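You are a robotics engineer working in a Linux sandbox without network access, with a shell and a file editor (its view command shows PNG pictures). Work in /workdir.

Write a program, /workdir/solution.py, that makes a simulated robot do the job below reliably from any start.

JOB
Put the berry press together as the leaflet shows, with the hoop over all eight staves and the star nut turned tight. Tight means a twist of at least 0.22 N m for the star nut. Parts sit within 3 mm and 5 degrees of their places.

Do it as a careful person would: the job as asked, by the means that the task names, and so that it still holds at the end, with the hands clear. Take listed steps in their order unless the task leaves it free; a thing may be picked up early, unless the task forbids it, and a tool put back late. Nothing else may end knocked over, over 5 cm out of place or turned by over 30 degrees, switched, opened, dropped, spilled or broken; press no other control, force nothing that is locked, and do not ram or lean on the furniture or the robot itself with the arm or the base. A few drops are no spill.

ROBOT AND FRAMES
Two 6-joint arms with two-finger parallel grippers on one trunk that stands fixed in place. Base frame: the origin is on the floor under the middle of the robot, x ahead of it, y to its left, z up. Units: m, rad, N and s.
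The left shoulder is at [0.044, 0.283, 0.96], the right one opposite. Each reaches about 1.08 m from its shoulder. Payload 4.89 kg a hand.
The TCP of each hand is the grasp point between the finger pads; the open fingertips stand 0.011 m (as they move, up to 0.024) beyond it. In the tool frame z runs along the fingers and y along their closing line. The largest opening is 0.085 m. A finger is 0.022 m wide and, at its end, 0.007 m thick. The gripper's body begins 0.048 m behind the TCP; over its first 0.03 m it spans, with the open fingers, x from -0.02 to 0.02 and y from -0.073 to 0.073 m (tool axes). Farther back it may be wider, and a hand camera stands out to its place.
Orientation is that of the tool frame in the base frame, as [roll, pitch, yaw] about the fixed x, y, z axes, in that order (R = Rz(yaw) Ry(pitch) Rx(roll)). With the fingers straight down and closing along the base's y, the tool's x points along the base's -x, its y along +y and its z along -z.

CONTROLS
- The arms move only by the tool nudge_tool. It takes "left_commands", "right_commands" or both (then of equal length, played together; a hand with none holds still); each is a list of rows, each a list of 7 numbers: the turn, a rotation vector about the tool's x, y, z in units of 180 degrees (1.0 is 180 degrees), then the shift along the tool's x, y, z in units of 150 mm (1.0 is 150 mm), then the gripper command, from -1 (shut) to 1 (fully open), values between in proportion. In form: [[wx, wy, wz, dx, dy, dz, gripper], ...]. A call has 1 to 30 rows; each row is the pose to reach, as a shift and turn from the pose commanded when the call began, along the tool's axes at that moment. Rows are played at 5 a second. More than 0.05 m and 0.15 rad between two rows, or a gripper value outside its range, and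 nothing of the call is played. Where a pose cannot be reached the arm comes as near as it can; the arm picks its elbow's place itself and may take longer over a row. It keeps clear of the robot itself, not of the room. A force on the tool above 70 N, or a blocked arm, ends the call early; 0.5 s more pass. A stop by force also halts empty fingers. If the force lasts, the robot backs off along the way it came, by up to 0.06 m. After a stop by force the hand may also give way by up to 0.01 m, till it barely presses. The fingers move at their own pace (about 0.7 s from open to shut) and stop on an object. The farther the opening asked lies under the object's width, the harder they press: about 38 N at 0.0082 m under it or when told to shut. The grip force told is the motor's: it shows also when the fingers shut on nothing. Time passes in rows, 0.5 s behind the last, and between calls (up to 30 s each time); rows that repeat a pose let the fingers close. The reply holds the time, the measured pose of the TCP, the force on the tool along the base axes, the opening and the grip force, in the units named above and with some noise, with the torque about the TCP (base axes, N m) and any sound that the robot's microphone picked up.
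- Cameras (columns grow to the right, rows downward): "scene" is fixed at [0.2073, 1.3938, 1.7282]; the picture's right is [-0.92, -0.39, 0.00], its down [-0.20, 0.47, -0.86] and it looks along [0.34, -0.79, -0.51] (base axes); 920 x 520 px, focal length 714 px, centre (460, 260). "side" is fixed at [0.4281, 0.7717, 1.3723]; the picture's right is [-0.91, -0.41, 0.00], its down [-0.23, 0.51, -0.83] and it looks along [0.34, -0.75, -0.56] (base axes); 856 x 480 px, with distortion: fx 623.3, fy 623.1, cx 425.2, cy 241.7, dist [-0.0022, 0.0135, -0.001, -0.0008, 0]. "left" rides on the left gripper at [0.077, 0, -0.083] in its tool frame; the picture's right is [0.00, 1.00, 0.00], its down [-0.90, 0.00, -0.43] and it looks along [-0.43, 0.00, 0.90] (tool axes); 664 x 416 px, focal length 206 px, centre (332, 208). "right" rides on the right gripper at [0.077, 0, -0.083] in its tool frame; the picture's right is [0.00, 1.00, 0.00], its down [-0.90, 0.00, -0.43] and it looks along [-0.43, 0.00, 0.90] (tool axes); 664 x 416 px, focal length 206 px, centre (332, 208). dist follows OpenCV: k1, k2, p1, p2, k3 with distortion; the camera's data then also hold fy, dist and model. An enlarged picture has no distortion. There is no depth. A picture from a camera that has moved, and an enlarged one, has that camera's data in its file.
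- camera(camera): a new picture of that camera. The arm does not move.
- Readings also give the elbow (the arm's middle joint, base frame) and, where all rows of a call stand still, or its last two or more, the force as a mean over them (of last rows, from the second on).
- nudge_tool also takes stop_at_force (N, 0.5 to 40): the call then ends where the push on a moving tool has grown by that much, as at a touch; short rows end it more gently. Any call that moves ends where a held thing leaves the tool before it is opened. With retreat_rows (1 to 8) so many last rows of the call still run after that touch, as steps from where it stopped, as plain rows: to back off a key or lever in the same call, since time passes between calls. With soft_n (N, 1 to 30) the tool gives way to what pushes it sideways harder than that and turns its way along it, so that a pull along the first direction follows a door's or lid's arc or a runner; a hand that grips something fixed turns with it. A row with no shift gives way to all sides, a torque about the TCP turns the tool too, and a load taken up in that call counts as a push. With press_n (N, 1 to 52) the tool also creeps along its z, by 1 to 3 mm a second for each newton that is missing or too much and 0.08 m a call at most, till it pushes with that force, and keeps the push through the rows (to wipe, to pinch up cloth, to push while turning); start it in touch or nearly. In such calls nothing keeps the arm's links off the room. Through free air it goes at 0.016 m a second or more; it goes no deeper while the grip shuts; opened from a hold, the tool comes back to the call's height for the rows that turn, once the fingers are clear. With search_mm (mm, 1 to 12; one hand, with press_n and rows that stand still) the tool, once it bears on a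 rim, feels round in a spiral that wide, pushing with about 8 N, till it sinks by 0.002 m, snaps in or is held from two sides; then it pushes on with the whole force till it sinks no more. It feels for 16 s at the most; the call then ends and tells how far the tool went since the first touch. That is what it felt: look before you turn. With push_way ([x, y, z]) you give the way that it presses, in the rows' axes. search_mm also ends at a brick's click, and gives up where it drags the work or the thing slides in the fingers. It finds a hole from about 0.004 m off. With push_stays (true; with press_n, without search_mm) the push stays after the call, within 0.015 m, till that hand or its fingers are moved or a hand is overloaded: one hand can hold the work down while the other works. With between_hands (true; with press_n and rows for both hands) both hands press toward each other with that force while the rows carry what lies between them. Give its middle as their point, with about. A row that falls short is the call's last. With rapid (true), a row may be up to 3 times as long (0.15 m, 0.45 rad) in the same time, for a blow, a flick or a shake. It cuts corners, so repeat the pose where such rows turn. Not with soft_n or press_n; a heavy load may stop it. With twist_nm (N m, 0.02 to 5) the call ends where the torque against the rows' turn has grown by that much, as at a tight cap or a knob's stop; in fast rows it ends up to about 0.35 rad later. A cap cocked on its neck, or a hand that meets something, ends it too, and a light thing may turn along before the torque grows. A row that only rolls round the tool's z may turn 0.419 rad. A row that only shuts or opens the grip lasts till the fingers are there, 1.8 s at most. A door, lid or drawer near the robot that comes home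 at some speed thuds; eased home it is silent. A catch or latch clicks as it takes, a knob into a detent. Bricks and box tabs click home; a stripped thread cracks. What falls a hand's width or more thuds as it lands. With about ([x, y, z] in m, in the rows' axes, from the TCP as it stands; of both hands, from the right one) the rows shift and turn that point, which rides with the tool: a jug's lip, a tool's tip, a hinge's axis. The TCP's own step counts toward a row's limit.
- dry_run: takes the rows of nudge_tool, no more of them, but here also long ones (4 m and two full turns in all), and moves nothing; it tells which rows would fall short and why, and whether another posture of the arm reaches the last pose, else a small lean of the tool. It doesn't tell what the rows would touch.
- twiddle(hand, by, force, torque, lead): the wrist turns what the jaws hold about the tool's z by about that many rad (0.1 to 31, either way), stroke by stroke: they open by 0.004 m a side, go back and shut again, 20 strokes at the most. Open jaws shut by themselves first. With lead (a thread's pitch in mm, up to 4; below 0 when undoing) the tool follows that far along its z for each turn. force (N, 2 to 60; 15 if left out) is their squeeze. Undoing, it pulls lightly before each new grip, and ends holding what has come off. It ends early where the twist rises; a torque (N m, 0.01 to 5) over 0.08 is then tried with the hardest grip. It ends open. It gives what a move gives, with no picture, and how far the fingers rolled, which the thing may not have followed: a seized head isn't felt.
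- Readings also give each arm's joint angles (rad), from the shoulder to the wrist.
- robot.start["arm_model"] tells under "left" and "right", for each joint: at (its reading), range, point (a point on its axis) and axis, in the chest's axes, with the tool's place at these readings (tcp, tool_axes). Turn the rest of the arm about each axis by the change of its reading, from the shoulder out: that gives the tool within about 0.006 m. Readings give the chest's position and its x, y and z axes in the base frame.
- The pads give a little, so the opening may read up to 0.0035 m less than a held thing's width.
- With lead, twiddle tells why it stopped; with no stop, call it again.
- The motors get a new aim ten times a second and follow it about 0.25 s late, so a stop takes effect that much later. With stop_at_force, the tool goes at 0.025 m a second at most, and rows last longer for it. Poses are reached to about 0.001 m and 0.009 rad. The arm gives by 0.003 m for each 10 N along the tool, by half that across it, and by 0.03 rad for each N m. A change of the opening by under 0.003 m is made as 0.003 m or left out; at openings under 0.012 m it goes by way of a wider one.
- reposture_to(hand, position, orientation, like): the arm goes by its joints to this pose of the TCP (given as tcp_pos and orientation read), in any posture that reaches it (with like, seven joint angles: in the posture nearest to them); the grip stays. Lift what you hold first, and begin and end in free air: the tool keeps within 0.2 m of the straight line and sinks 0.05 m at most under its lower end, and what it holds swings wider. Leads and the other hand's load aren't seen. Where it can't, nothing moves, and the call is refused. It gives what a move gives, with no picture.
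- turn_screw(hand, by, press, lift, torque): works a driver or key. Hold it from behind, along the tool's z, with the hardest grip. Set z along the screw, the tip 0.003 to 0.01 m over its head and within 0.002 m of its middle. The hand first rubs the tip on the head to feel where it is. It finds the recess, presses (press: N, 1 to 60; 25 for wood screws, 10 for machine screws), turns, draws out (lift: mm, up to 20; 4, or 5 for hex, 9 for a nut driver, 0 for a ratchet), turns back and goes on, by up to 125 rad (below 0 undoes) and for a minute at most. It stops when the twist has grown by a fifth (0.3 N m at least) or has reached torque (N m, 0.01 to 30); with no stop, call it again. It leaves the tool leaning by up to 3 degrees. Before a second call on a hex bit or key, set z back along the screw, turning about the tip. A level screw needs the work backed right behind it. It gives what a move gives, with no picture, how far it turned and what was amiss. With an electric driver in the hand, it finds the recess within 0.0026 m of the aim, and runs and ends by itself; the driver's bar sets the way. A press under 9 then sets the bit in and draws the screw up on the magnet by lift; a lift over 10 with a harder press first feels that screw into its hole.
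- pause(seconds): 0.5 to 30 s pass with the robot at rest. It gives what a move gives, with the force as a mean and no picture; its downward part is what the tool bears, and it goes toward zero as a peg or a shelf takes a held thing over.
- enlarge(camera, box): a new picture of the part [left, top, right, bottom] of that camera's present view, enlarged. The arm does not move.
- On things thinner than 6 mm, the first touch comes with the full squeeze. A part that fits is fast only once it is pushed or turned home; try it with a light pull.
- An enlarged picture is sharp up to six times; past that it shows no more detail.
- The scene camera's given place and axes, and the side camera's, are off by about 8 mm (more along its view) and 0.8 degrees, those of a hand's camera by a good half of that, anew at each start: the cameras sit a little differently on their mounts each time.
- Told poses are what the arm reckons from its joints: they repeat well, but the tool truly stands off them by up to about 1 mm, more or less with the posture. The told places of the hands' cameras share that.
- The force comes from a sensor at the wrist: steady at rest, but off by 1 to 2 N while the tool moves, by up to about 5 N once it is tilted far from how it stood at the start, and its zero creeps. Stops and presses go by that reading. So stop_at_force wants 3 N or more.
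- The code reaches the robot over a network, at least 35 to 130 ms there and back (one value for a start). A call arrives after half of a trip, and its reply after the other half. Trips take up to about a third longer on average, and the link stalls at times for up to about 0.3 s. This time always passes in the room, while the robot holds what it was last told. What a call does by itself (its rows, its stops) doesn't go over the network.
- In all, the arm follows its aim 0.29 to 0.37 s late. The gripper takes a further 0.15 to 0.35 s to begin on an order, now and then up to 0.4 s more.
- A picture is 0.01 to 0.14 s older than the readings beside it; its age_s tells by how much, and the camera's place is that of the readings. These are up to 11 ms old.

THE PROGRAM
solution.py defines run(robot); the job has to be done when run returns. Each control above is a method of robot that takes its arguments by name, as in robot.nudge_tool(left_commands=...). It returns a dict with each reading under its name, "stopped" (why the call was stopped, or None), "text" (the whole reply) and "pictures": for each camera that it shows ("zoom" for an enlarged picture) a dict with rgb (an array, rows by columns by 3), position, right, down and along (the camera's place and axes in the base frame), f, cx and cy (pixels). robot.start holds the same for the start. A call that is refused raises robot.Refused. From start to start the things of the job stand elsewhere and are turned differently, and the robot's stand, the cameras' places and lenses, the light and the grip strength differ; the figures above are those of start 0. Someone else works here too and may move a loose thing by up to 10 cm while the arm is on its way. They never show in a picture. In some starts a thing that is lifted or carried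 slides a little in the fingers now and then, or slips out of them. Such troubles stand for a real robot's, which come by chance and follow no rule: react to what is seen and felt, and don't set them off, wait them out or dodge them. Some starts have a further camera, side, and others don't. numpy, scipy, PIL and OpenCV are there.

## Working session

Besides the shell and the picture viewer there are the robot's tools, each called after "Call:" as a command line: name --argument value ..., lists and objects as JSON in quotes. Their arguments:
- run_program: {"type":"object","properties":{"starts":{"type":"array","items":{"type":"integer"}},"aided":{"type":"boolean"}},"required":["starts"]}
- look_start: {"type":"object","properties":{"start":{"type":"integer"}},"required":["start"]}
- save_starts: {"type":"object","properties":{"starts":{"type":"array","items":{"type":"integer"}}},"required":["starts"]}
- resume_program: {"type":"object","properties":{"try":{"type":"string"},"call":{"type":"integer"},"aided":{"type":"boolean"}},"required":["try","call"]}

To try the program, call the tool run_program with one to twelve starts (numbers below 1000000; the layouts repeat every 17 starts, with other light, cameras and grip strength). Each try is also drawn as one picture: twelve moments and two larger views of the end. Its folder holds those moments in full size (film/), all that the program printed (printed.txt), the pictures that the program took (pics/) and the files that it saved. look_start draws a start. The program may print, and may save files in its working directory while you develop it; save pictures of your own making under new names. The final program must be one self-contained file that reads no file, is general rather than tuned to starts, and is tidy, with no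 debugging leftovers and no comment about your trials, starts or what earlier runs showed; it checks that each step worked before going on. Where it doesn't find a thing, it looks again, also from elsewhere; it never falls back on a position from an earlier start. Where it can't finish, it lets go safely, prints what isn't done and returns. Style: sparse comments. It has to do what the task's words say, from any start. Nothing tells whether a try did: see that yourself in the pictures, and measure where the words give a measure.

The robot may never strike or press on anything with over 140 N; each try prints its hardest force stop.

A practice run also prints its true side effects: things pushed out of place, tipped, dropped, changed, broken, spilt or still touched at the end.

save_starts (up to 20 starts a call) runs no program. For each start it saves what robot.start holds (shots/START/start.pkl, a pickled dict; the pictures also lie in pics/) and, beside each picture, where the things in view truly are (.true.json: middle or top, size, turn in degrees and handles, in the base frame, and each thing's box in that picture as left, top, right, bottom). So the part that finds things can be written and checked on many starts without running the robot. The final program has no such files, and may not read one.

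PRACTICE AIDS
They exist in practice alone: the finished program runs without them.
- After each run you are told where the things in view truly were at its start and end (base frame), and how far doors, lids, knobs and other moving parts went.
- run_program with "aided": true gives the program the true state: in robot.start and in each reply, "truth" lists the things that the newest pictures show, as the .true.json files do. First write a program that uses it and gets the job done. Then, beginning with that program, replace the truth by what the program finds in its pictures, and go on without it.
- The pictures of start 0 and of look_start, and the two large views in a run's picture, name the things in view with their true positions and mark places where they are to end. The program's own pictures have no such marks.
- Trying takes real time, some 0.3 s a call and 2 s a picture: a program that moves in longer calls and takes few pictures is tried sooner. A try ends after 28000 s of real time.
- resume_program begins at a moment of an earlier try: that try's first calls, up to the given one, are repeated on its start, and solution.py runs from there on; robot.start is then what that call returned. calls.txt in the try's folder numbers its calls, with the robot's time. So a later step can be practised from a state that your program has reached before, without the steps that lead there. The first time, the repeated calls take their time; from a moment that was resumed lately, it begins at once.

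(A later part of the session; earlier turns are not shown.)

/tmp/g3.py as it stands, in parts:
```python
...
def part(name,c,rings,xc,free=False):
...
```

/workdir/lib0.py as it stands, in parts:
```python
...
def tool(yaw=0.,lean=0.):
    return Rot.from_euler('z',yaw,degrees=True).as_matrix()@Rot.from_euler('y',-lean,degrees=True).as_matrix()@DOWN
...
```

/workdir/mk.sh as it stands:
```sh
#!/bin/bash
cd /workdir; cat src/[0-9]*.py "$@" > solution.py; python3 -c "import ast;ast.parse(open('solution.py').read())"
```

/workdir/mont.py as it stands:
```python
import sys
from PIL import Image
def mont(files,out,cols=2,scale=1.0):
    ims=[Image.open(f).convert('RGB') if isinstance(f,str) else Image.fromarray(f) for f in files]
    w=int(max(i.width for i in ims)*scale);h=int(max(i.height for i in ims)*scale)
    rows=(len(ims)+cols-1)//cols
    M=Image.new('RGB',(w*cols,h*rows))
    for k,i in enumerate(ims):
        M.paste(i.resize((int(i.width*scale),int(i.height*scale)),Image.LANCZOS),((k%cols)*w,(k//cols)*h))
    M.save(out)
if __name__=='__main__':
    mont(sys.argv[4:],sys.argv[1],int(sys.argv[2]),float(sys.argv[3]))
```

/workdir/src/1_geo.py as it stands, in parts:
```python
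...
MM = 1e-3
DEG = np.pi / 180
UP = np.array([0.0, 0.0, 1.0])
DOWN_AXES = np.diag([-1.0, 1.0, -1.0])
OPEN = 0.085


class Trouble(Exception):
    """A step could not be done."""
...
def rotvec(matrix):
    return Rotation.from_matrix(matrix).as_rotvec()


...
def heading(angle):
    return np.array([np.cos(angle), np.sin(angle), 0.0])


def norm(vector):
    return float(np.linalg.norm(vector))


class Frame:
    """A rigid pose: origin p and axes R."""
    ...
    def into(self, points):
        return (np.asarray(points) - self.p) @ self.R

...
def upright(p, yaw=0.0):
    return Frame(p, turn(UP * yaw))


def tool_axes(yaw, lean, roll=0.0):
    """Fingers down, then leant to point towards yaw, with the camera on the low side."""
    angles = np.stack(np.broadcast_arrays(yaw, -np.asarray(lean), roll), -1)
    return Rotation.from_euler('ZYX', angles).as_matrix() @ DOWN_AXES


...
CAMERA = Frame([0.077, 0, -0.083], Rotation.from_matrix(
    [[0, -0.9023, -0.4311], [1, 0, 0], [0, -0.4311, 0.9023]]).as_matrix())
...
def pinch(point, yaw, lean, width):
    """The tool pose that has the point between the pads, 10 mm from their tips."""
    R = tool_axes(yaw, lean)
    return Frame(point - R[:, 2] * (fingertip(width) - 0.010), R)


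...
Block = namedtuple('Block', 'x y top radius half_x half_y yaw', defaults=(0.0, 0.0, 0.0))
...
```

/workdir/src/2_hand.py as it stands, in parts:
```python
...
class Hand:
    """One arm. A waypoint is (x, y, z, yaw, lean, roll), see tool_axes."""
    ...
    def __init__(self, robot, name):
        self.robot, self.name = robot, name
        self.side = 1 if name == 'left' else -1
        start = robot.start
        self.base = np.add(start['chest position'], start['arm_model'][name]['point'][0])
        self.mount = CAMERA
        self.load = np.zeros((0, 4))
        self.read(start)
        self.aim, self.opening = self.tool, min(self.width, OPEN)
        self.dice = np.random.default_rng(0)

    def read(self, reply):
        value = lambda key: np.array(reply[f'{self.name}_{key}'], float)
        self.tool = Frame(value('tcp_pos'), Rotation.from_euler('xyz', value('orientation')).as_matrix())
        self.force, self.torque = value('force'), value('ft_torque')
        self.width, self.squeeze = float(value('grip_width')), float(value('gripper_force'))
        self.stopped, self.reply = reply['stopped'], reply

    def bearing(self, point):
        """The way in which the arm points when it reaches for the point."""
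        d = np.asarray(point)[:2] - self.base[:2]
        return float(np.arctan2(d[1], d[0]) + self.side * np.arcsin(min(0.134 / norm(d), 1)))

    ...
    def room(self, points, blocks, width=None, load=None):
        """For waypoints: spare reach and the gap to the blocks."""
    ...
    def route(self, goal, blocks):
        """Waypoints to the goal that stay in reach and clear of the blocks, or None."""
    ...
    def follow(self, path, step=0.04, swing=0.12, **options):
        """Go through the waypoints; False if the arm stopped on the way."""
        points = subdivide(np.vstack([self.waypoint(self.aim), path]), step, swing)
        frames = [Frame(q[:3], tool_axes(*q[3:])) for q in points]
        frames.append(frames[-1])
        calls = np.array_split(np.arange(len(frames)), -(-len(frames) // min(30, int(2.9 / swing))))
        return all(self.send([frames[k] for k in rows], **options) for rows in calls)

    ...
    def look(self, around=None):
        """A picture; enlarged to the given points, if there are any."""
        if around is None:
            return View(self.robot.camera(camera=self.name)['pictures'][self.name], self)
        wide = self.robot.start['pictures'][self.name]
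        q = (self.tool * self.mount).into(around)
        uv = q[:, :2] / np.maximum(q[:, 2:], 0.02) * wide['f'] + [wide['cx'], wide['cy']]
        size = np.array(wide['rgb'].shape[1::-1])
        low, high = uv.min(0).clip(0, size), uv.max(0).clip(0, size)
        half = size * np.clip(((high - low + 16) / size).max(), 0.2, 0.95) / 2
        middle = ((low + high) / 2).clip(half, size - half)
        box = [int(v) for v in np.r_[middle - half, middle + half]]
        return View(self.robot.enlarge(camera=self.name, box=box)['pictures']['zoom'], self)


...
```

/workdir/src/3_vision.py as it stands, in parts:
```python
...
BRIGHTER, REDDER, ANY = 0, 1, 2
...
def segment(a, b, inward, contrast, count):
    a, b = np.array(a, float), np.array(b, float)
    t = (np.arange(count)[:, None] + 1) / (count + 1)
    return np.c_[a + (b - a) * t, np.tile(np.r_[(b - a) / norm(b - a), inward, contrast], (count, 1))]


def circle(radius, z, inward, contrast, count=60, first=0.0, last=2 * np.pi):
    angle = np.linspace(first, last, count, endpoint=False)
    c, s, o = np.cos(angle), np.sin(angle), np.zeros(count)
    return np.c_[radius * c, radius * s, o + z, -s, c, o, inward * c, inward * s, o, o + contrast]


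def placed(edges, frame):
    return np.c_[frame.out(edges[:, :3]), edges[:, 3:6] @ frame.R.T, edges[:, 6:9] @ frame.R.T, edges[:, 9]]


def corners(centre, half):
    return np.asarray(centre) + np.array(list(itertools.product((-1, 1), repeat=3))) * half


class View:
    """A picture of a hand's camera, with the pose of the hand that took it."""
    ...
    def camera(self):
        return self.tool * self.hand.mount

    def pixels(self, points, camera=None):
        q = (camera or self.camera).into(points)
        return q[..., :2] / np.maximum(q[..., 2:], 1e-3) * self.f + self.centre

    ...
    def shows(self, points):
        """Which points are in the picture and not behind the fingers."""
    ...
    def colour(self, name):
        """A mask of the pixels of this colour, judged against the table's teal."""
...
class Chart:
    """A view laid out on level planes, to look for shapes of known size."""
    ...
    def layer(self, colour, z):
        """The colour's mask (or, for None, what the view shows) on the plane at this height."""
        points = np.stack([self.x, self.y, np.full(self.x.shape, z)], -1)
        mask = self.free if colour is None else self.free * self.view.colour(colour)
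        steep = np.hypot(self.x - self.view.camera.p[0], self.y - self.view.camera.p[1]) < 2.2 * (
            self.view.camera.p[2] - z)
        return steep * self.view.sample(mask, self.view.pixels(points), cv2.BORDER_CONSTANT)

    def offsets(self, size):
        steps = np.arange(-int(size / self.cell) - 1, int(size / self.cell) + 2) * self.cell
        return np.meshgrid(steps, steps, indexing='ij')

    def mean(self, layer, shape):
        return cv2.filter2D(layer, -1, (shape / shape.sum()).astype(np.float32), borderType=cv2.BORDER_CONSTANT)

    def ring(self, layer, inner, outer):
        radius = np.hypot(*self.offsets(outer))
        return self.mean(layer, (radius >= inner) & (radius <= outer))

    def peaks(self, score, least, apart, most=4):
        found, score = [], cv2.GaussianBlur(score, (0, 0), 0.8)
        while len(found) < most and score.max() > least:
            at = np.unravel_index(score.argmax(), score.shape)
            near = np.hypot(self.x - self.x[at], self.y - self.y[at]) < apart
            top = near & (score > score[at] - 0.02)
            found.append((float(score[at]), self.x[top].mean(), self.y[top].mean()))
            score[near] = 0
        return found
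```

View /tmp/m.png

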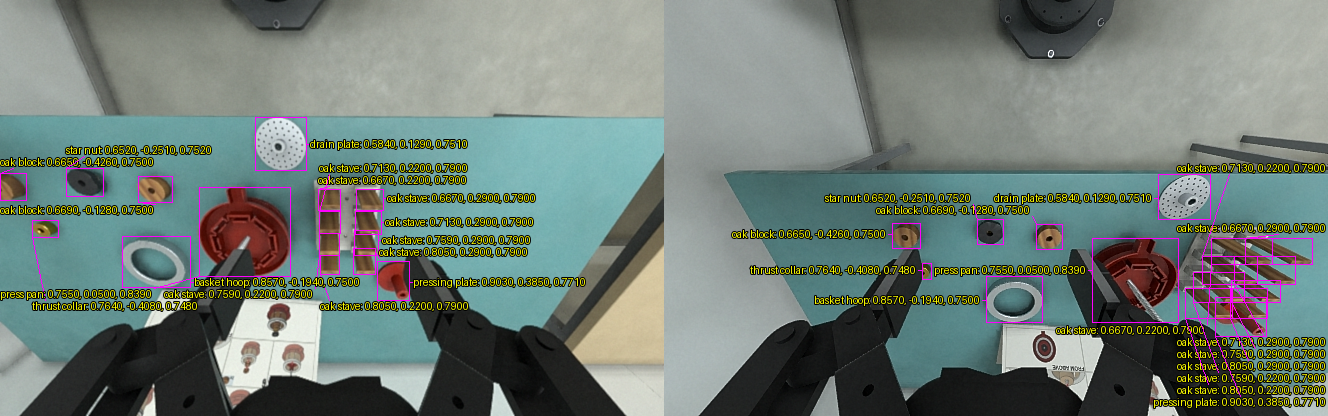

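```bash
cd /workdir; python3 - <<'E'
import json,pickle,numpy as np
t=json.load(open('shots/0/pics/000_side.true.json'))
print(t.keys()); 
for k,v in t.items():
    if isinstance(v,list):
        for e in v[:20]: print({a:b for a,b in e.items() if a!='box'})
    else: print(k,v)
s=pickle.load(open('shots/0/start.pkl','rb')); print(s.keys())
import glob
exec(open('src/1_geo.py').read()+open('src/2_hand.py').read()+open('src/3_vision.py').read()+open('src/4_parts.py').read())
class R: pass
out=[]
for f in sorted(glob.glob('shots/*/start.pkl')):
    r=R(); r.start=pickle.load(open(f,'rb'))
    for n in('left','right'):
        h=Hand(r,n); v=View(r.start['pictures'][n],h); v.colour('table'); out.append(h.teal+list(h.tool.p)+[h.tool.tilt])
out=np.array(out); print(out.mean(0).round(2),out.min(0).round(2),out.max(0).round(2))
print(out[::2,3:6].min(0),out[::2,3:6].max(0),out[1::2,3:6].min(0),out[1::2,3:6].max(0))
E
nproc; free -g
```

```text
dict_keys(['time_s', 'things'])
time_s 0.0
{'name': 'oak stave', 'centre': [0.667, 0.29, 0.79], 'size': [0.036, 0.008, 0.09], 'yaw': -90.0, 'tilt': 0, 'foot_top_z': [0.745, 0.835]}
{'name': 'oak stave', 'centre': [0.713, 0.29, 0.79], 'size': [0.036, 0.008, 0.09], 'yaw': -90.0, 'tilt': 0, 'foot_top_z': [0.745, 0.835]}
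{'name': 'oak stave', 'centre': [0.759, 0.29, 0.79], 'size': [0.036, 0.008, 0.09], 'yaw': -90.0, 'tilt': 0, 'foot_top_z': [0.745, 0.835]}
{'name': 'oak stave', 'centre': [0.805, 0.29, 0.79], 'size': [0.036, 0.008, 0.09], 'yaw': -90.0, 'tilt': 0, 'foot_top_z': [0.745, 0.835]}
{'name': 'oak stave', 'centre': [0.667, 0.22, 0.79], 'size': [0.036, 0.008, 0.09], 'yaw': -90.0, 'tilt': 0, 'foot_top_z': [0.745, 0.835]}
{'name': 'oak stave', 'centre': [0.713, 0.22, 0.79], 'size': [0.036, 0.008, 0.09], 'yaw': -90.0, 'tilt': 0, 'foot_top_z': [0.745, 0.835]}
{'name': 'oak stave', 'centre': [0.759, 0.22, 0.79], 'size': [0.036, 0.008, 0.09], 'yaw': -90.0, 'tilt': 0, 'foot_top_z': [0.745, 0.835]}
{'name': 'oak stave', 'centre': [0.805, 0.22, 0.79], 'size': [0.036, 0.008, 0.09], 'yaw': -90.0, 'tilt': 0, 'foot_top_z': [0.745, 0.835]}
{'name': 'drain plate', 'centre': [0.584, 0.129, 0.751], 'size': [0.094, 0.094, 0.022], 'yaw': 10.0, 'tilt': 0, 'foot_top_z': [0.74, 0.762], 'handles': [[0.584, 0.129, 0.754]]}
{'name': 'basket hoop', 'centre': [0.857, -0.194, 0.75], 'size': [0.139, 0.139, 0.02], 'yaw': -98.0, 'tilt': 0, 'foot_top_z': [0.74, 0.76]}
{'name': 'pressing plate', 'centre': [0.903, 0.385, 0.771], 'size': [0.094, 0.094, 0.062], 'yaw': -136.0, 'tilt': 0, 'foot_top_z': [0.74, 0.802], 'handles': [[0.903, 0.385, 0.788]]}
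{'name': 'oak block', 'centre': [0.669, -0.128, 0.75], 'size': [0.05, 0.05, 0.02], 'yaw': 21.0, 'tilt': 0, 'foot_top_z': [0.74, 0.76]}
{'name': 'oak block', 'centre': [0.665, -0.426, 0.75], 'size': [0.05, 0.05, 0.02], 'yaw': 178.0, 'tilt': 0, 'foot_top_z': [0.74, 0.76]}
{'name': 'thrust collar', 'centre': [0.764, -0.408, 0.748], 'size': [0.034, 0.034, 0.016], 'yaw': 79.0, 'tilt': 0, 'foot_top_z': [0.74, 0.756]}
{'name': 'star nut', 'centre': [0.652, -0.251, 0.752], 'size': [0.054, 0.054, 0.024], 'yaw': -138.0, 'tilt': 0, 'foot_top_z': [0.74, 0.764]}
{'name': 'press pan', 'centre': [0.755, 0.05, 0.839], 'size': [0.179, 0.202, 0.198], 'yaw': -90.0, 'tilt': 0, 'foot_top_z': [0.74, 0.938]}
dict_keys(['stopped', 'text', 'time', 'left_tcp_pos', 'left_orientation', 'left_force', 'left_ft_torque', 'left_grip_width', 'left_gripper_force', 'left_joint angles', 'left_elbow', 'right_tcp_pos', 'right_orientation', 'right_force', 'right_ft_torque', 'right_grip_width', 'right_gripper_force', 'right_joint angles', 'right_elbow', 'chest position', 'chest axes', 'pictures', 'arm_model'])
[-0.34 -0.01  4.82  0.57  0.07  1.05  3.14] [-0.46 -0.09  4.42  0.36 -0.32  1.    3.14] [-0.26  0.1   5.11  0.71  0.66  1.11  3.14]
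[0.357  0.17   0.9992] [0.7118 0.6592 1.1021] [ 0.5066 -0.323   1.008 ] [ 0.7065 -0.0997  1.1074]
2
               total        used        free      shared  buff/cache   available
Mem:               3           0           3           0           0           3
Swap:              0           0           0
```

```bash
cd /workdir; python3 mont.py /tmp/m.png 3 0.62 $(for s in 1 2 3 4 6 9 10 11 12; do echo shots/$s/pics/000_scene.png; done)
```

```text
(no output)
```

View /tmp/m.png

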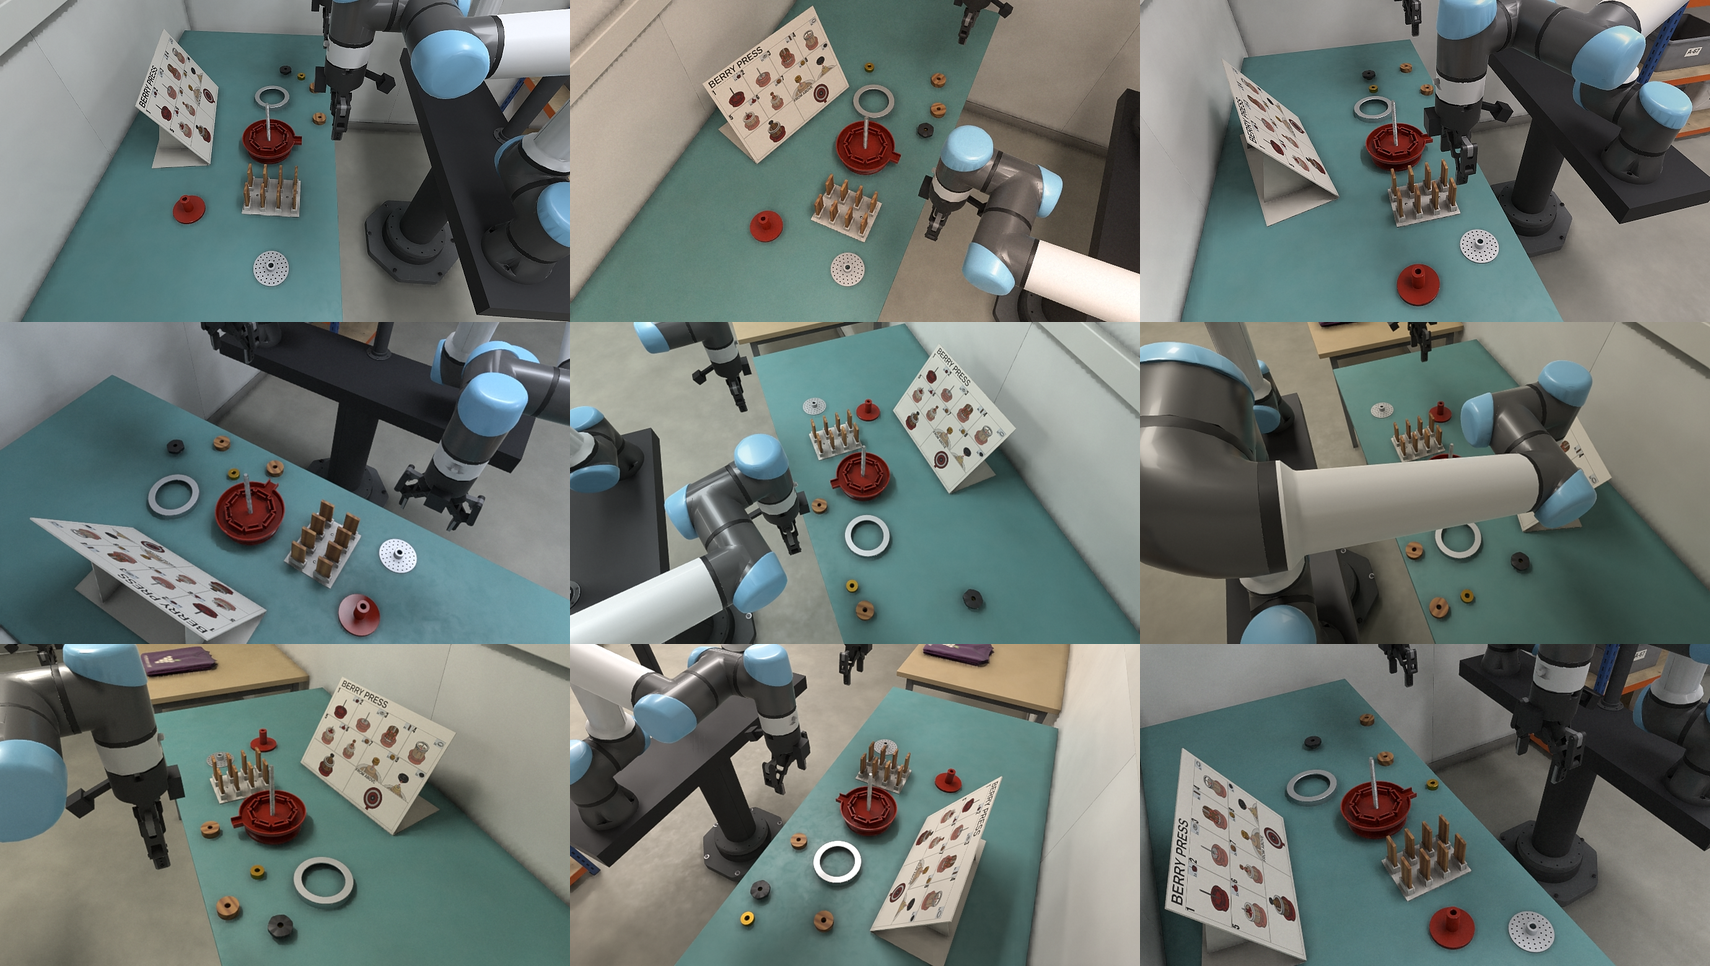

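```bash
cd /workdir; python3 - <<'E'
import re
s=open('src/2_hand.py').read()
s=s.replace("""        self.mount = CAMERA
        self.load = np.zeros((0, 4))
""","""        picture = start['pictures'][name]
        self.focal, self.centre = picture['f'], np.array([picture['cx'], picture['cy']])
        self.size = np.array(picture['rgb'].shape[1::-1])
        self.mount, self.teal = CAMERA, (-0.34, 0.0, 4.8)
        self.load = NO_LOAD
""")
s=s.replace("""        wide = self.robot.start['pictures'][self.name]
        q = (self.tool * self.mount).into(around)
        uv = q[:, :2] / np.maximum(q[:, 2:], 0.02) * wide['f'] + [wide['cx'], wide['cy']]
        size = np.array(wide['rgb'].shape[1::-1])
""","""        q, size = (self.tool * self.mount).into(around), self.size
        uv = q[:, :2] / np.maximum(q[:, 2:], 0.02) * self.focal + self.centre
""")
open('src/2_hand.py','w').write(s)
s=open('src/1_geo.py').read()
s=s.replace("OPEN = 0.085\n","OPEN = 0.085\nNO_LOAD = np.zeros((0, 4))\n")
open('src/1_geo.py','w').write(s)
E
cat > src/4_parts.py <<'E'
# ------------------------------------------------------------------ the parts

PAN_FLOOR, SOCKET_TOP, SPINDLE_TOP = 0.040, 0.058, 0.198
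SOCKET_RADIUS, RACK_FLOOR = 0.0559, 0.005


class Thing:
    """A part and where it is believed to be."""

    def __init__(self, kind, frame):
        self.kind, self.frame, self.seated = kind, frame, False

    def blocks(self):
        return self.kind.blocks(self.frame)

    def outline(self):
        return self.frame.out(self.kind.outline)


class Pan:
    """Its origin is on the table under the spindle; the spout points along -x."""

    name = 'press pan'

    def __init__(self):
        z = SOCKET_TOP
        socket = [segment([0.0641, -0.021, z], [0.0641, 0.021, z], [-1, 0, 0], BRIGHTER, 10),
                  segment([0.0601, -0.018, z], [0.0601, 0.018, z], [1, 0, 0], BRIGHTER, 10),
                  segment([0.0516, -0.013, z], [0.0516, 0.013, z], [-1, 0, 0], BRIGHTER, 7),
                  segment([0.0485, -0.013, z], [0.0485, 0.013, z], [1, 0, 0], BRIGHTER, 7)]
        for s in (-1, 1):
            socket += [segment([0.054, s * 0.02125, z], [0.064, s * 0.02125, z], [0, -s, 0], BRIGHTER, 3),
                       segment([0.051, s * 0.01815, z], [0.060, s * 0.01815, z], [0, s, 0], BRIGHTER, 3)]
        arc = (120, -165 * DEG, 165 * DEG)
        self.rim = circle(0.0895, 0.0542, -1, REDDER, *arc)
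        self.walls = np.vstack([self.rim, circle(0.0864, 0.0542, 1, BRIGHTER, *arc)]
                               + [placed(np.vstack(socket), upright([0, 0, 0], k * np.pi / 4)) for k in range(8)])
        self.outline = circle(0.095, 0.054, 1, ANY, 16)[:, :3]

    def edges(self, eye):
        return self.walls

    def blocks(self, frame):
        x, y, z = frame.p
        return [Block(x, y, z + SOCKET_TOP, 0.09), Block(x, y, z + SPINDLE_TOP, 0.006),
                Block(*frame.out([-0.1, 0, 0])[:2], z + 0.054, 0.002, 0.012, 0.018, frame.yaw)]

    def spot(self, chart, heights):
        """The best place for a red disc of the pan's size, and its score."""
        best = (0.0, None)
        for z in heights:
            red = chart.layer('red', z + 0.054)
            score = chart.ring(red, 0.02, 0.088) - chart.ring(red, 0.092, 0.105)
            for value, x, y in chart.peaks(score, best[0], 0.15, 1):
                best = (value, np.array([x, y, z]))
        return best


class Stave:
    """Its origin is the middle of its foot; x runs through its thickness."""

    name, colour = 'oak stave', 'wood'
    half = np.array([0.004, 0.018, 0.045])
    height, width, level, lean = 0.090, 0.008, 0.082, 30 * DEG
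    outline = corners(0.045 * UP, half + 0.004)
    balls = np.array([(0, y, z, 0.005) for y in (-0.013, 0, 0.013) for z in np.linspace(0.005, 0.085, 9)])

    def edges(self, eye):
        half, middle, edges = self.half, self.half[2] * UP, []
        for k in range(3):
            i, j = (k + 1) % 3, (k + 2) % 3
            for a, b in itertools.product((-1, 1), repeat=2):
                if a * (eye - middle)[i] > half[i] or b * (eye - middle)[j] > half[j]:
                    offset, along = np.zeros(3), np.eye(3)[k] * half[k]
                    offset[[i, j]] = a * (half[i] - 0.00025), b * (half[j] - 0.00025)
                    edges.append(segment(middle + offset - along, middle + offset + along, -offset, ANY,
                                         (7, 14, 24)[k]))
        return np.vstack(edges)

    def blocks(self, frame):
        x, y, z = frame.p
        return [Block(x, y, z + self.height, 0, 0.004, 0.018, frame.yaw)]

    def spots(self, charts, table):
        """Places where all charts show wood over a standing stave's whole height."""
        hull = np.mean([chart.layer('wood', table + z) for chart in charts
                        for z in np.linspace(0.03, 0.092, 6)], 0) ** 4
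        chart, yaws = charts[0], np.arange(0, np.pi, 7.5 * DEG)
        scores = np.array([chart.patch(hull, yaw, 0.004, 0.018) * 1.5 - chart.patch(hull, yaw, 0.012, 0.026) * 1.5
                           for yaw in yaws])
        return [(value, upright([x, y, table + RACK_FLOOR], yaws[scores[(slice(None), *chart.index(x, y))].argmax()]))
                for value, x, y in chart.peaks(scores.max(0), 0.25, 0.03, 8)]


class Disc:
    """A kind of round part. Its origin is the middle of its underside.

    tiers: (radius, bottom, top) from below; face: (inner, outer, height) of its widest top face;
    hold: (distance from the axis, height, width) of the pinch.
    """

    def __init__(self, name, colour, tiers, bore, face, hold, lean, count=1):
        self.name, self.colour, self.count = name, colour, count
        self.tiers, self.face = np.array(tiers) * MM, np.array(face) * MM
        self.bore, self.lean = bore * MM, lean * DEG
        self.offset, self.level, self.width = np.array(hold) * MM
        self.radius, self.height = self.tiers[:, 0].max(), self.tiers[-1, 2]
        self.outline = np.vstack([circle(radius + 0.004, z, 1, ANY, 12)[:, :3]
                                  for radius, *levels in self.tiers for z in levels])
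        balls = []
        for radius, bottom, top in self.tiers:
            size = max(min(top - bottom, radius) / 2, 0.003)
            for z in np.linspace(bottom + size, top - size, max(1, int((top - bottom) / size / 2))):
                balls += [(*p, size) for p in circle(radius - size, z, 1, ANY, 8 + int(radius / 0.004))[:, :3]]
        self.balls = np.array(balls)

    def edges(self, eye):
        way = np.arctan2(eye[1], eye[0])
        edges = [circle(self.bore, self.height, 1, ANY, 30 if self.bore < 0.02 else 70)]
        for radius, bottom, top in self.tiers:
            edges.append(circle(radius - 0.0002, top, -1, ANY, 70 if radius > 0.016 else 36))
            if np.hypot(*eye[:2]) > 1.5 * radius and top - bottom > 0.005:
                tangent = np.arccos(radius / np.hypot(*eye[:2]))
                edges.append(circle(radius - 0.0002, bottom, -1, ANY, 16, way - 0.8 * tangent, way + 0.8 * tangent))
                for normal in (heading(way - tangent), heading(way + tangent)):
                    edges.append(segment(radius * normal + bottom * UP, radius * normal + top * UP, -normal, ANY,
                                         int((top - bottom) / 0.003)))
        return np.vstack(edges)

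    def blocks(self, frame):
        return [Block(*frame.p[:2], frame.p[2] + top, radius) for radius, _, top in self.tiers]

    def spots(self, chart, table):
        """Where the chart shows something like this part standing on the table."""
        inner, outer, z = self.face
        own, known = chart.layer(self.colour, table + z), chart.layer(None, table + z)
        face = chart.ring(own, inner, outer - 0.001)
        around = (outer + 0.002, outer + 0.022)
        bare = chart.ring(chart.layer('table', table + z), *around) / (chart.ring(known, *around) + 0.05)
        score = (face - chart.ring(own, outer + 0.002, outer + 0.009)) * (bare / 0.4).clip(0, 1)
        if self.bore > 0.02:
            score *= 1 - chart.ring(own, 0, inner - 0.005)
        return [(value, upright([x, y, table])) for value, x, y in chart.peaks(score, 0.4, 1.5 * outer)]


PAN, STAVE = Pan(), Stave()
DRAIN = Disc('drain plate', 'pale', [(47, 0, 3), (11.3, 3, 21.5)], 6.5, (14, 47, 3), (0, 21, 22), 40)
HOOP = Disc('hoop', 'pale', [(69.3, 0, 20)], 50.3, (51, 69, 20), (59.2, 16.5, 20), 30)
PLATE = Disc('pressing plate', 'red', [(47, 0, 10), (14, 10, 62)], 6.5, (0, 47, 10), (0, 55, 28), 30)
BLOCK = Disc('oak block', 'wood', [(25, 0, 20)], 6.5, (8, 25, 20), (0, 16.5, 50), 30, count=2)
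COLLAR = Disc('thrust collar', 'brass', [(17, 0, 16)], 6.5, (8, 17, 16), (0, 16, 34), 25)
NUT = Disc('star nut', 'black', [(12, 0, 12), (26, 12, 24)], 6.8, (8, 25, 24), (0, 21, 52), 25)
DISCS = (DRAIN, HOOP, PLATE, BLOCK, COLLAR, NUT)


def leaflet_blocks(chart, table):
    """The leaflet as steps, from the line where it stands on the table."""
    bare, pale = chart.layer('table', table), chart.layer('pale', table)
    best = (0.0, None)
    for yaw in np.arange(-40, 41, 2.5) * DEG:
        score = (chart.patch(bare - pale, yaw, 0.01, 0.21, -0.01) + 2 * chart.patch(pale - bare, yaw, 0.01, 0.21, 0.01)
                 + sum(chart.patch(bare, yaw, 0.01, 0.02, 0.0, side) for side in (-0.235, 0.235)) / 4)
        for value, x, y in chart.peaks(score, best[0], 0.1, 1):
            best = (value, upright([x, y, table], yaw))
    value, foot = best
    if value < 2:
        return []
    return [Block(*foot.out([0.1 + 0.025 * k, 0, 0])[:2], table + 0.047 * (k + 1), 0, 0.1, 0.215, foot.yaw)
            for k in range(6)]


E
python3 - <<'E'
s=open('/workdir/src/3_vision.py').read()
s=s.replace("""    def peaks(self""","""    def patch(self, layer, yaw, half_x, half_y, ahead=0.0, left=0.0):
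        x, y = self.offsets(np.hypot(half_x + abs(ahead), half_y + abs(left)))
        c, s = np.cos(yaw), np.sin(yaw)
        inside = np.minimum(half_x - abs(c * x + s * y - ahead), half_y - abs(c * y - s * x - left))
        return self.mean(layer, (inside / self.cell + 0.5).clip(0, 1))

    def index(self, x, y):
        return abs(self.x[:, 0] - x).argmin(), abs(self.y[0] - y).argmin()

    def peaks(self""")
open('/workdir/src/3_vision.py','w').write(s)
E
cat > src/5_cell.py <<'E'
# ------------------------------------------------------------------ the workplace

class Cell:
    """What is known of the table, and the ways to look at it."""

    def __init__(self, robot):
        self.hands = [Hand(robot, 'left'), Hand(robot, 'right')]
        self.table, self.pan = None, None
        self.things, self.fixtures = [], []

    def blocks(self, *without):
        return self.fixtures + [b for thing in self.things if thing not in without for b in thing.blocks()]

    def loose(self, kind):
        return [thing for thing in self.things if thing.kind is kind and not thing.seated]

    def nearest_first(self, point):
        return sorted(self.hands, key=lambda hand: norm(hand.base - point))

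    def travel(self, hand, goal):
        """Move through free air; False if there is no way or the arm stopped."""
        path = hand.route(goal, self.blocks())
        return path is not None and hand.follow(path)

    def park(self, hand):
        place = hand.base + [0.36, 0.14 * hand.side, 0.16]
        goal = Frame(place, tool_axes(hand.bearing(place), 10 * DEG))
        return norm(hand.aim.p - place) < 0.01 or self.travel(hand, goal)

    def go(self, hand, goal):
        for other in self.hands:
            if other is not hand and not self.park(other):
                raise Trouble(f'the {other.name} hand cannot get out of the way')
        return self.travel(hand, goal)

    def vantage(self, hand, target, side=0.0, slant=20.0, distance=0.3):
        """Aim the camera at the target, from as near to this side, slant and distance as it can."""
        grid = np.array(list(itertools.product(range(-5, 6), range(-2, 8), range(-1, 4))))
        yaw = hand.bearing(target) + (side + 15 * grid[:, 0]) * DEG
        tilt = (slant + 5 * grid[:, 1]) * DEG
        ray = np.c_[np.sin(tilt) * np.cos(yaw), np.sin(tilt) * np.sin(yaw), -np.cos(tilt)]
        axes = tool_axes(yaw, tilt - 8 * DEG)
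        places = target - (distance + 0.03 * grid[:, 2:]) * ray - axes @ CAMERA.p
        spare, gap = hand.room(np.c_[places, yaw, tilt - 8 * DEG, 0 * yaw], self.blocks())
        usable = [k for k in np.argsort((grid ** 2).sum(1)) if spare[k] > 0.01 and gap[k] > 0.03]
        return any(self.go(hand, Frame(places[k], axes[k])) for k in usable[:3])

    # -------------------------------------------------------------- finding things

    def survey(self):
        left, right = self.hands
        for hand in self.hands:
            self.park(hand)
        self.find_pan()
        self.calibrate(left)
        self.find_staves(left)
        self.calibrate(right)

    def find_pan(self):
        for hand, ahead in itertools.product(self.hands, (0.5, 0.4, 0.6)):
            place = hand.base + [ahead, -0.08 * hand.side, 0.18]
            if not self.go(hand, Frame(place, tool_axes(-0.3 * hand.side, 20 * DEG))):
                continue
            chart = Chart(hand.look(), [0.7, 0], 0.5, 0.005)
            score, spot = PAN.spot(chart, np.arange(0.55, 0.95, 0.01))
            if score < 0.5:
                continue
            self.fixtures = [Block(*spot[:2], spot[2] + SPINDLE_TOP, 9)]
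            if not self.vantage(hand, spot + 0.054 * UP, slant=10, distance=0.33):
                continue
            view = hand.look()
            chart = Chart(view, spot, 0.2)
            score, spot = PAN.spot(chart, spot[2] + np.arange(-0.06, 0.061, 0.005))
            if score < 0.6:
                continue
            red = chart.layer('red', spot[2] + 0.05)
            yaws = np.arange(0, 2 * np.pi, 2 * DEG)
            dx, dy = chart.x - spot[0], chart.y - spot[1]
            spout = (red * (dx + 1j * dy))[abs(np.hypot(dx, dy) - 0.106) < 0.006].sum()
            frame = upright(spot, np.angle(-spout))
            view = hand.look(frame.out(PAN.outline))
            frame, _ = fit([view], lambda eye: PAN.rim, frame, [0.01, 0.01, 0.02, 0, 0, 0], (10, 6, 3, 1.5))
            frame, quality = max((fit([view], PAN.edges, frame * upright([0, 0, 0], d * DEG), [0.002] * 3 + [0, 0, 0.05],
                                      (2, 1.2, 0.7)) for d in (-12, -6, 0, 6, 12)), key=lambda found: found[1])
            if quality > 0.5:
                self.pan = Thing(PAN, frame)
                self.things, self.table = [self.pan], frame.p[2]
                return
        raise Trouble('the press pan was not found')

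    def calibrate(self, hand):
        """Measure the pan and the camera's mount together, then look over this hand's side."""
        views, centre = [], self.pan.frame.out(0.054 * UP)
        if not self.vantage(hand, centre + [0, 0.12 * hand.side, 0], slant=20, distance=0.42):
            raise Trouble(f'the {hand.name} hand cannot look over the table')
        overview = hand.look()
        if len(self.fixtures) == 1:
            self.table = self.pan.frame.p[2]
            self.fixtures = [Block(0, 0, self.table + 0.1, 9)]
            self.fixtures += leaflet_blocks(Chart(overview, centre + [0.15, 0, 0], 0.5, 0.005), self.table)
        for side, slant, distance in ((0, 10, 0.28), (-70, 30, 0.26), (0, 45, 0.24), (70, 30, 0.26)):
            if not self.vantage(hand, centre, side, slant, distance):
                continue
            views.append(hand.look(self.pan.outline()))
            frame, _ = fit(views[-1:], lambda eye: PAN.rim, self.pan.frame, [0.005] * 3 + [0] * 3, (8, 4, 2))
            frame, quality = fit(views[-1:], PAN.edges, frame, [0.002] * 3 + [0.01, 0.01, 0.03], (2, 1.2, 0.7))
            views[-1].found = frame
        self.pan.frame, quality = fit(views, PAN.edges, self.pan.frame, [0.01] * 3 + [0, 0, 0.03], calibrate=True)
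        self.table = self.pan.frame.p[2]
        hand.overview = overview

    def find_staves(self, hand):
        chart = Chart(hand.overview, self.pan.frame.p, 0.5, 0.005)
        wood = chart.ring(chart.layer('wood', self.table + 0.06), 0, 0.09) * chart.ring(chart.layer('table', self.table), 0.14, 0.18)
        (_, x, y), = chart.peaks(wood, 0.01, 0.1, 1)
        centre, charts = np.array([x, y, self.table + 0.05]), []
        for side in (-60, 0, 50):
            if self.vantage(hand, centre, side, 20, 0.3):
                charts.append(Chart(hand.look(corners(centre, [0.12, 0.1, 0.045])), centre, 0.16))
        self.things += [Thing(STAVE, frame) for _, frame in STAVE.spots(charts, self.table)]


E
mkdir -p dev; cat > dev/wrap.py <<'E'


# ======== development wrapper (not part of the final program)
import pickle, sys, time, traceback
LOG = []
_look = Hand.look
def _logged_look(self, around=None):
    r = self.robot
    class Tap:
        def __getattr__(s, name):
            def call(**kw):
                out = getattr(r, name)(**kw); s.out = out; return out
            return call
    tap = Tap(); self.robot = tap
    try: view = _look(self, around)
    finally: self.robot = r
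    pic = next(iter(tap.out['pictures'].values()))
    view.n = len(LOG)
    LOG.append(dict(jpg=cv2.imencode('.png', pic['rgb'])[1].tobytes(), f=pic['f'], cx=pic['cx'], cy=pic['cy'], hand=self.name,
                    tool=(self.tool.p, self.tool.R), width=self.width, mount=(self.mount.p, self.mount.R), teal=self.teal,
                    caller=sys._getframe(1).f_code.co_name, truth=tap.out.get('truth'), time=self.reply.get('time'), fits=[]))
    return view
Hand.look = _logged_look
_fit = fit
def fit(views, model, frame, *a, **k):
    out, q = _fit(views, model, frame, *a, **k)
    for v in views:
        if hasattr(v, 'n'):
            e = model(out.into(v.camera.p)); pts = out.out(e[:, :3])
            LOG[v.n]['fits'].append(dict(first=(frame.p, frame.R), out=(out.p, out.R), q=q, uv=v.pixels(pts[v.shows(pts)]).astype(np.float32), caller=sys._getframe(1).f_code.co_name, args=(a, k)))
    return out, q
def f3(v, k=1e3): return np.round(np.asarray(v) * k, 1).tolist()
def dump(): pickle.dump(LOG, open('log.pkl', 'wb'))
def state_of(obj):
    if isinstance(obj, Frame): return ('F', obj.p, obj.R)
    return obj
E
cat > dev/t_survey.py <<'E'
def run(robot):
    c = Cell(robot)
    try:
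        c.survey()
    except Exception:
        traceback.print_exc(file=sys.stdout)
    dump()
    print('time', c.hands[1].reply['time'], 'pan', f3(c.pan.frame.p), round(c.pan.frame.yaw / DEG, 2))
    for h in c.hands:
        print(h.name, f3(CAMERA.into(h.mount.p)), f3(rotvec(CAMERA.R.T @ h.mount.R)))
    print([(f3(t.frame.p[:2]), round(t.frame.yaw / DEG)) for t in c.loose(STAVE)])
    print('leaflet', [np.round(b, 3).tolist() for b in c.fixtures[1:2]])
    print('q', [(n, [round(f['q'], 2) for f in e['fits']]) for n, e in enumerate(LOG) if e['fits']])
E
./mk.sh dev/wrap.py dev/t_survey.py
```

```text
(no output)
```

Call:
run_program --starts '[0,2,9]' --aided true

```text
start 0: the program ran to its end; ended at 60 s after 34 calls; force stops 0; side effects: none; picture: runs/008_start0/film.png
truly, at the start (base frame, m): oak stave middle [0.667, 0.29, 0.79], turned -90.0 degrees; oak stave middle [0.713, 0.29, 0.79], turned -90.0 degrees; oak stave middle [0.759, 0.29, 0.79], turned -90.0 degrees; oak stave middle [0.805, 0.29, 0.79], turned -90.0 degrees; oak stave middle [0.667, 0.22, 0.79], turned -90.0 degrees; oak stave middle [0.713, 0.22, 0.79], turned -90.0 degrees; oak stave middle [0.759, 0.22, 0.79], turned -90.0 degrees; oak stave middle [0.805, 0.22, 0.79], turned -90.0 degrees; drain plate middle [0.584, 0.129, 0.751], turned 10.0 degrees; basket hoop middle [0.857, -0.194, 0.75], turned -98.0 degrees; pressing plate middle [0.903, 0.385, 0.771], turned -136.0 degrees; oak block middle [0.669, -0.128, 0.75], turned 21.0 degrees; oak block middle [0.665, -0.426, 0.75], turned 178.0 degrees; thrust collar middle [0.764, -0.408, 0.748], turned 79.0 degrees; star nut middle [0.652, -0.251, 0.752], turned -138.0 degrees; press pan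 middle [0.755, 0.05, 0.839], turned -90.0 degrees
truly, at the end (base frame, m): oak stave middle [0.667, 0.29, 0.79], turned -90.0 degrees; oak stave middle [0.713, 0.29, 0.79], turned -90.0 degrees; oak stave middle [0.759, 0.29, 0.79], turned -90.0 degrees; oak stave middle [0.805, 0.29, 0.79], turned -90.0 degrees; oak stave middle [0.667, 0.22, 0.79], turned -90.0 degrees; oak stave middle [0.713, 0.22, 0.79], turned -90.0 degrees; oak stave middle [0.759, 0.22, 0.79], turned -90.0 degrees; oak stave middle [0.805, 0.22, 0.79], turned -90.0 degrees; drain plate middle [0.584, 0.129, 0.751], turned 10.0 degrees; basket hoop middle [0.857, -0.194, 0.75], turned -98.0 degrees; pressing plate middle [0.903, 0.385, 0.771], turned -136.0 degrees; oak block middle [0.669, -0.128, 0.75], turned 21.0 degrees; oak block middle [0.665, -0.426, 0.75], turned 178.0 degrees; thrust collar middle [0.764, -0.408, 0.748], turned 79.0 degrees; star nut middle [0.652, -0.251, 0.752], turned -138.0 degrees; press pan middle [0.755, 0.05, 0.839], turned -90.0 degrees
time 59.5 pan [766.1, 49.8, 739.5] 0.38
left [1.0, -2.4, 3.0] [-9.3, 2.8, -5.4]
right [-0.7, -2.3, -0.0] [-0.3, 6.7, -3.0]
[([712.6, 288.9], 0), ([666.6, 288.9], 0), ([666.6, 220.9], 0), ([712.6, 220.9], 0), ([758.6, 220.9], 7), ([758.6, 289.9], 0), ([803.6, 220.9], 7), ([803.2, 290.6], 0)]
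leaflet [[1.067, -0.024, 0.789, 0.0, 0.1, 0.215, -0.087]]
q [(2, [1.0, 0.52, 0.82, 0.98, 0.83, 0.52]), (4, [1.0, 0.98, 0.96]), (5, [0.97, 0.95, 0.96]), (6, [0.93, 0.95, 0.96]), (7, [0.97, 0.97, 0.96]), (12, [1.0, 0.99, 0.95]), (13, [0.97, 0.97, 0.95]), (14, [0.97, 0.97, 0.95]), (15, [0.97, 0.87, 0.95])]

start 2: the program ran to its end; ended at 61 s after 34 calls; force stops 0; side effects: none; picture: runs/008_start2/film.png
truly, at the start (base frame, m): oak stave middle [0.767, 0.24, 0.79], turned -90.0 degrees; oak stave middle [0.813, 0.24, 0.79], turned -90.0 degrees; oak stave middle [0.859, 0.24, 0.79], turned -90.0 degrees; oak stave middle [0.905, 0.24, 0.79], turned -90.0 degrees; oak stave middle [0.767, 0.17, 0.79], turned -90.0 degrees; oak stave middle [0.813, 0.17, 0.79], turned -90.0 degrees; oak stave middle [0.859, 0.17, 0.79], turned -90.0 degrees; oak stave middle [0.905, 0.17, 0.79], turned -90.0 degrees; drain plate middle [0.762, 0.36, 0.751], turned -178.0 degrees; basket hoop middle [0.918, -0.192, 0.75], turned -108.0 degrees; pressing plate middle [1.027, 0.342, 0.771], turned -79.0 degrees; oak block middle [0.749, -0.371, 0.75], turned 75.0 degrees; oak block middle [0.709, -0.248, 0.75], turned 42.0 degrees; thrust collar middle [0.992, -0.328, 0.748], turned 134.0 degrees; star nut middle [0.719, -0.15, 0.752], turned 132.0 degrees
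truly, at the end (base frame, m): oak stave middle [0.767, 0.24, 0.79], turned -90.0 degrees; oak stave middle [0.813, 0.24, 0.79], turned -90.0 degrees; oak stave middle [0.859, 0.24, 0.79], turned -90.0 degrees; oak stave middle [0.905, 0.24, 0.79], turned -90.0 degrees; oak stave middle [0.767, 0.17, 0.79], turned -90.0 degrees; oak stave middle [0.813, 0.17, 0.79], turned -90.0 degrees; oak stave middle [0.859, 0.17, 0.79], turned -90.0 degrees; oak stave middle [0.905, 0.17, 0.79], turned -90.0 degrees; drain plate middle [0.762, 0.36, 0.751], turned -178.0 degrees; basket hoop middle [0.918, -0.192, 0.75], turned -108.0 degrees; pressing plate middle [1.027, 0.342, 0.771], turned -79.0 degrees; oak block middle [0.749, -0.371, 0.75], turned 75.0 degrees; oak block middle [0.709, -0.248, 0.75], turned 42.0 degrees; thrust collar middle [0.992, -0.328, 0.748], turned 134.0 degrees; star nut middle [0.719, -0.15, 0.752], turned 132.0 degrees; press pan middle [0.855, 0.0, 0.839], turned -90.0 degrees
time 61.2 pan [866.3, -0.5, 740.4] -0.09
left [3.3, -3.5, -7.2] [-4.0, -1.9, -5.5]
right [0.2, -1.1, -2.1] [4.4, -6.2, -2.7]
[([767.7, 171.2], 0), ([812.4, 241.6], 0), ([766.4, 241.6], 0), ([813.4, 171.6], 0), ([858.4, 171.6], 7), ([858.4, 241.6], 0), ([904.4, 171.6], 0), ([904.4, 241.6], 0)]
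leaflet [[1.191, -0.062, 0.782, 0.0, 0.1, 0.215, -0.305]]
q [(2, [0.97, 0.51, 0.8, 0.95, 0.79, 0.51]), (4, [0.96, 0.96, 0.96]), (5, [0.97, 0.97, 0.96]), (6, [0.97, 0.96, 0.96]), (7, [0.97, 0.96, 0.96]), (12, [0.97, 0.94, 0.94]), (13, [0.97, 0.95, 0.94]), (14, [0.95, 0.96, 0.94]), (15, [0.97, 0.91, 0.94])]

start 9: the program ran to its end; ended at 56 s after 34 calls; force stops 0; side effects: none; picture: runs/008_start9/film.png
truly, at the start (base frame, m): oak stave middle [0.467, 0.19, 0.79], turned -90.0 degrees; oak stave middle [0.513, 0.19, 0.79], turned -90.0 degrees; oak stave middle [0.559, 0.19, 0.79], turned -90.0 degrees; oak stave middle [0.605, 0.19, 0.79], turned -90.0 degrees; oak stave middle [0.467, 0.12, 0.79], turned -90.0 degrees; oak stave middle [0.513, 0.12, 0.79], turned -90.0 degrees; oak stave middle [0.559, 0.12, 0.79], turned -90.0 degrees; oak stave middle [0.605, 0.12, 0.79], turned -90.0 degrees; drain plate middle [0.468, 0.389, 0.751], turned -51.0 degrees; basket hoop middle [0.51, -0.251, 0.75], turned -107.0 degrees; pressing plate middle [0.681, 0.277, 0.771], turned -96.0 degrees; oak block middle [0.376, -0.417, 0.75], turned 34.0 degrees; oak block middle [0.372, -0.243, 0.75], turned -34.0 degrees; thrust collar middle [0.458, -0.417, 0.748], turned -73.0 degrees; star nut middle [0.641, -0.388, 0.752], turned 90.0 degrees; press pan middle [0.555, -0.05, 0.839], turned -90.0 degrees
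truly, at the end (base frame, m): oak stave middle [0.467, 0.19, 0.79], turned -90.0 degrees; oak stave middle [0.513, 0.19, 0.79], turned -90.0 degrees; oak stave middle [0.559, 0.19, 0.79], turned -90.0 degrees; oak stave middle [0.605, 0.19, 0.79], turned -90.0 degrees; oak stave middle [0.467, 0.12, 0.79], turned -90.0 degrees; oak stave middle [0.513, 0.12, 0.79], turned -90.0 degrees; oak stave middle [0.559, 0.12, 0.79], turned -90.0 degrees; oak stave middle [0.605, 0.12, 0.79], turned -90.0 degrees; drain plate middle [0.468, 0.389, 0.751], turned -51.0 degrees; basket hoop middle [0.51, -0.251, 0.75], turned -107.0 degrees; pressing plate middle [0.681, 0.277, 0.771], turned -96.0 degrees; oak block middle [0.376, -0.417, 0.75], turned 34.0 degrees; oak block middle [0.372, -0.243, 0.75], turned -34.0 degrees; thrust collar middle [0.458, -0.417, 0.748], turned -73.0 degrees; star nut middle [0.641, -0.388, 0.752], turned 90.0 degrees; press pan middle [0.555, -0.05, 0.839], turned -90.0 degrees
time 56.1 pan [566.0, -51.5, 741.4] -0.45
left [-1.4, 4.3, -2.0] [3.9, -0.1, 2.5]
right [-5.6, 3.8, -1.3] [6.8, 13.6, 13.1]
[([511.9, 119.1], 0), ([466.4, 120.1], 0), ([512.5, 189.4], 172), ([557.9, 119.1], 7), ([466.9, 189.1], 0), ([557.9, 189.1], 0), ([603.9, 119.1], 0), ([603.9, 189.1], 0)]
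leaflet [[0.861, -0.137, 0.784, 0.0, 0.1, 0.215, -0.262]]
q [(2, [1.0, 0.52, 0.79, 0.96, 0.97, 0.51]), (4, [1.0, 0.99, 0.97]), (5, [0.97, 0.97, 0.97]), (6, [0.97, 0.96, 0.97]), (7, [0.97, 0.96, 0.97]), (12, [1.0, 0.96, 0.12]), (13, [0.97, 0.96, 0.12]), (14, [0.5, 0.96, 0.12]), (15, [0.97, 0.9, 0.12])]
```

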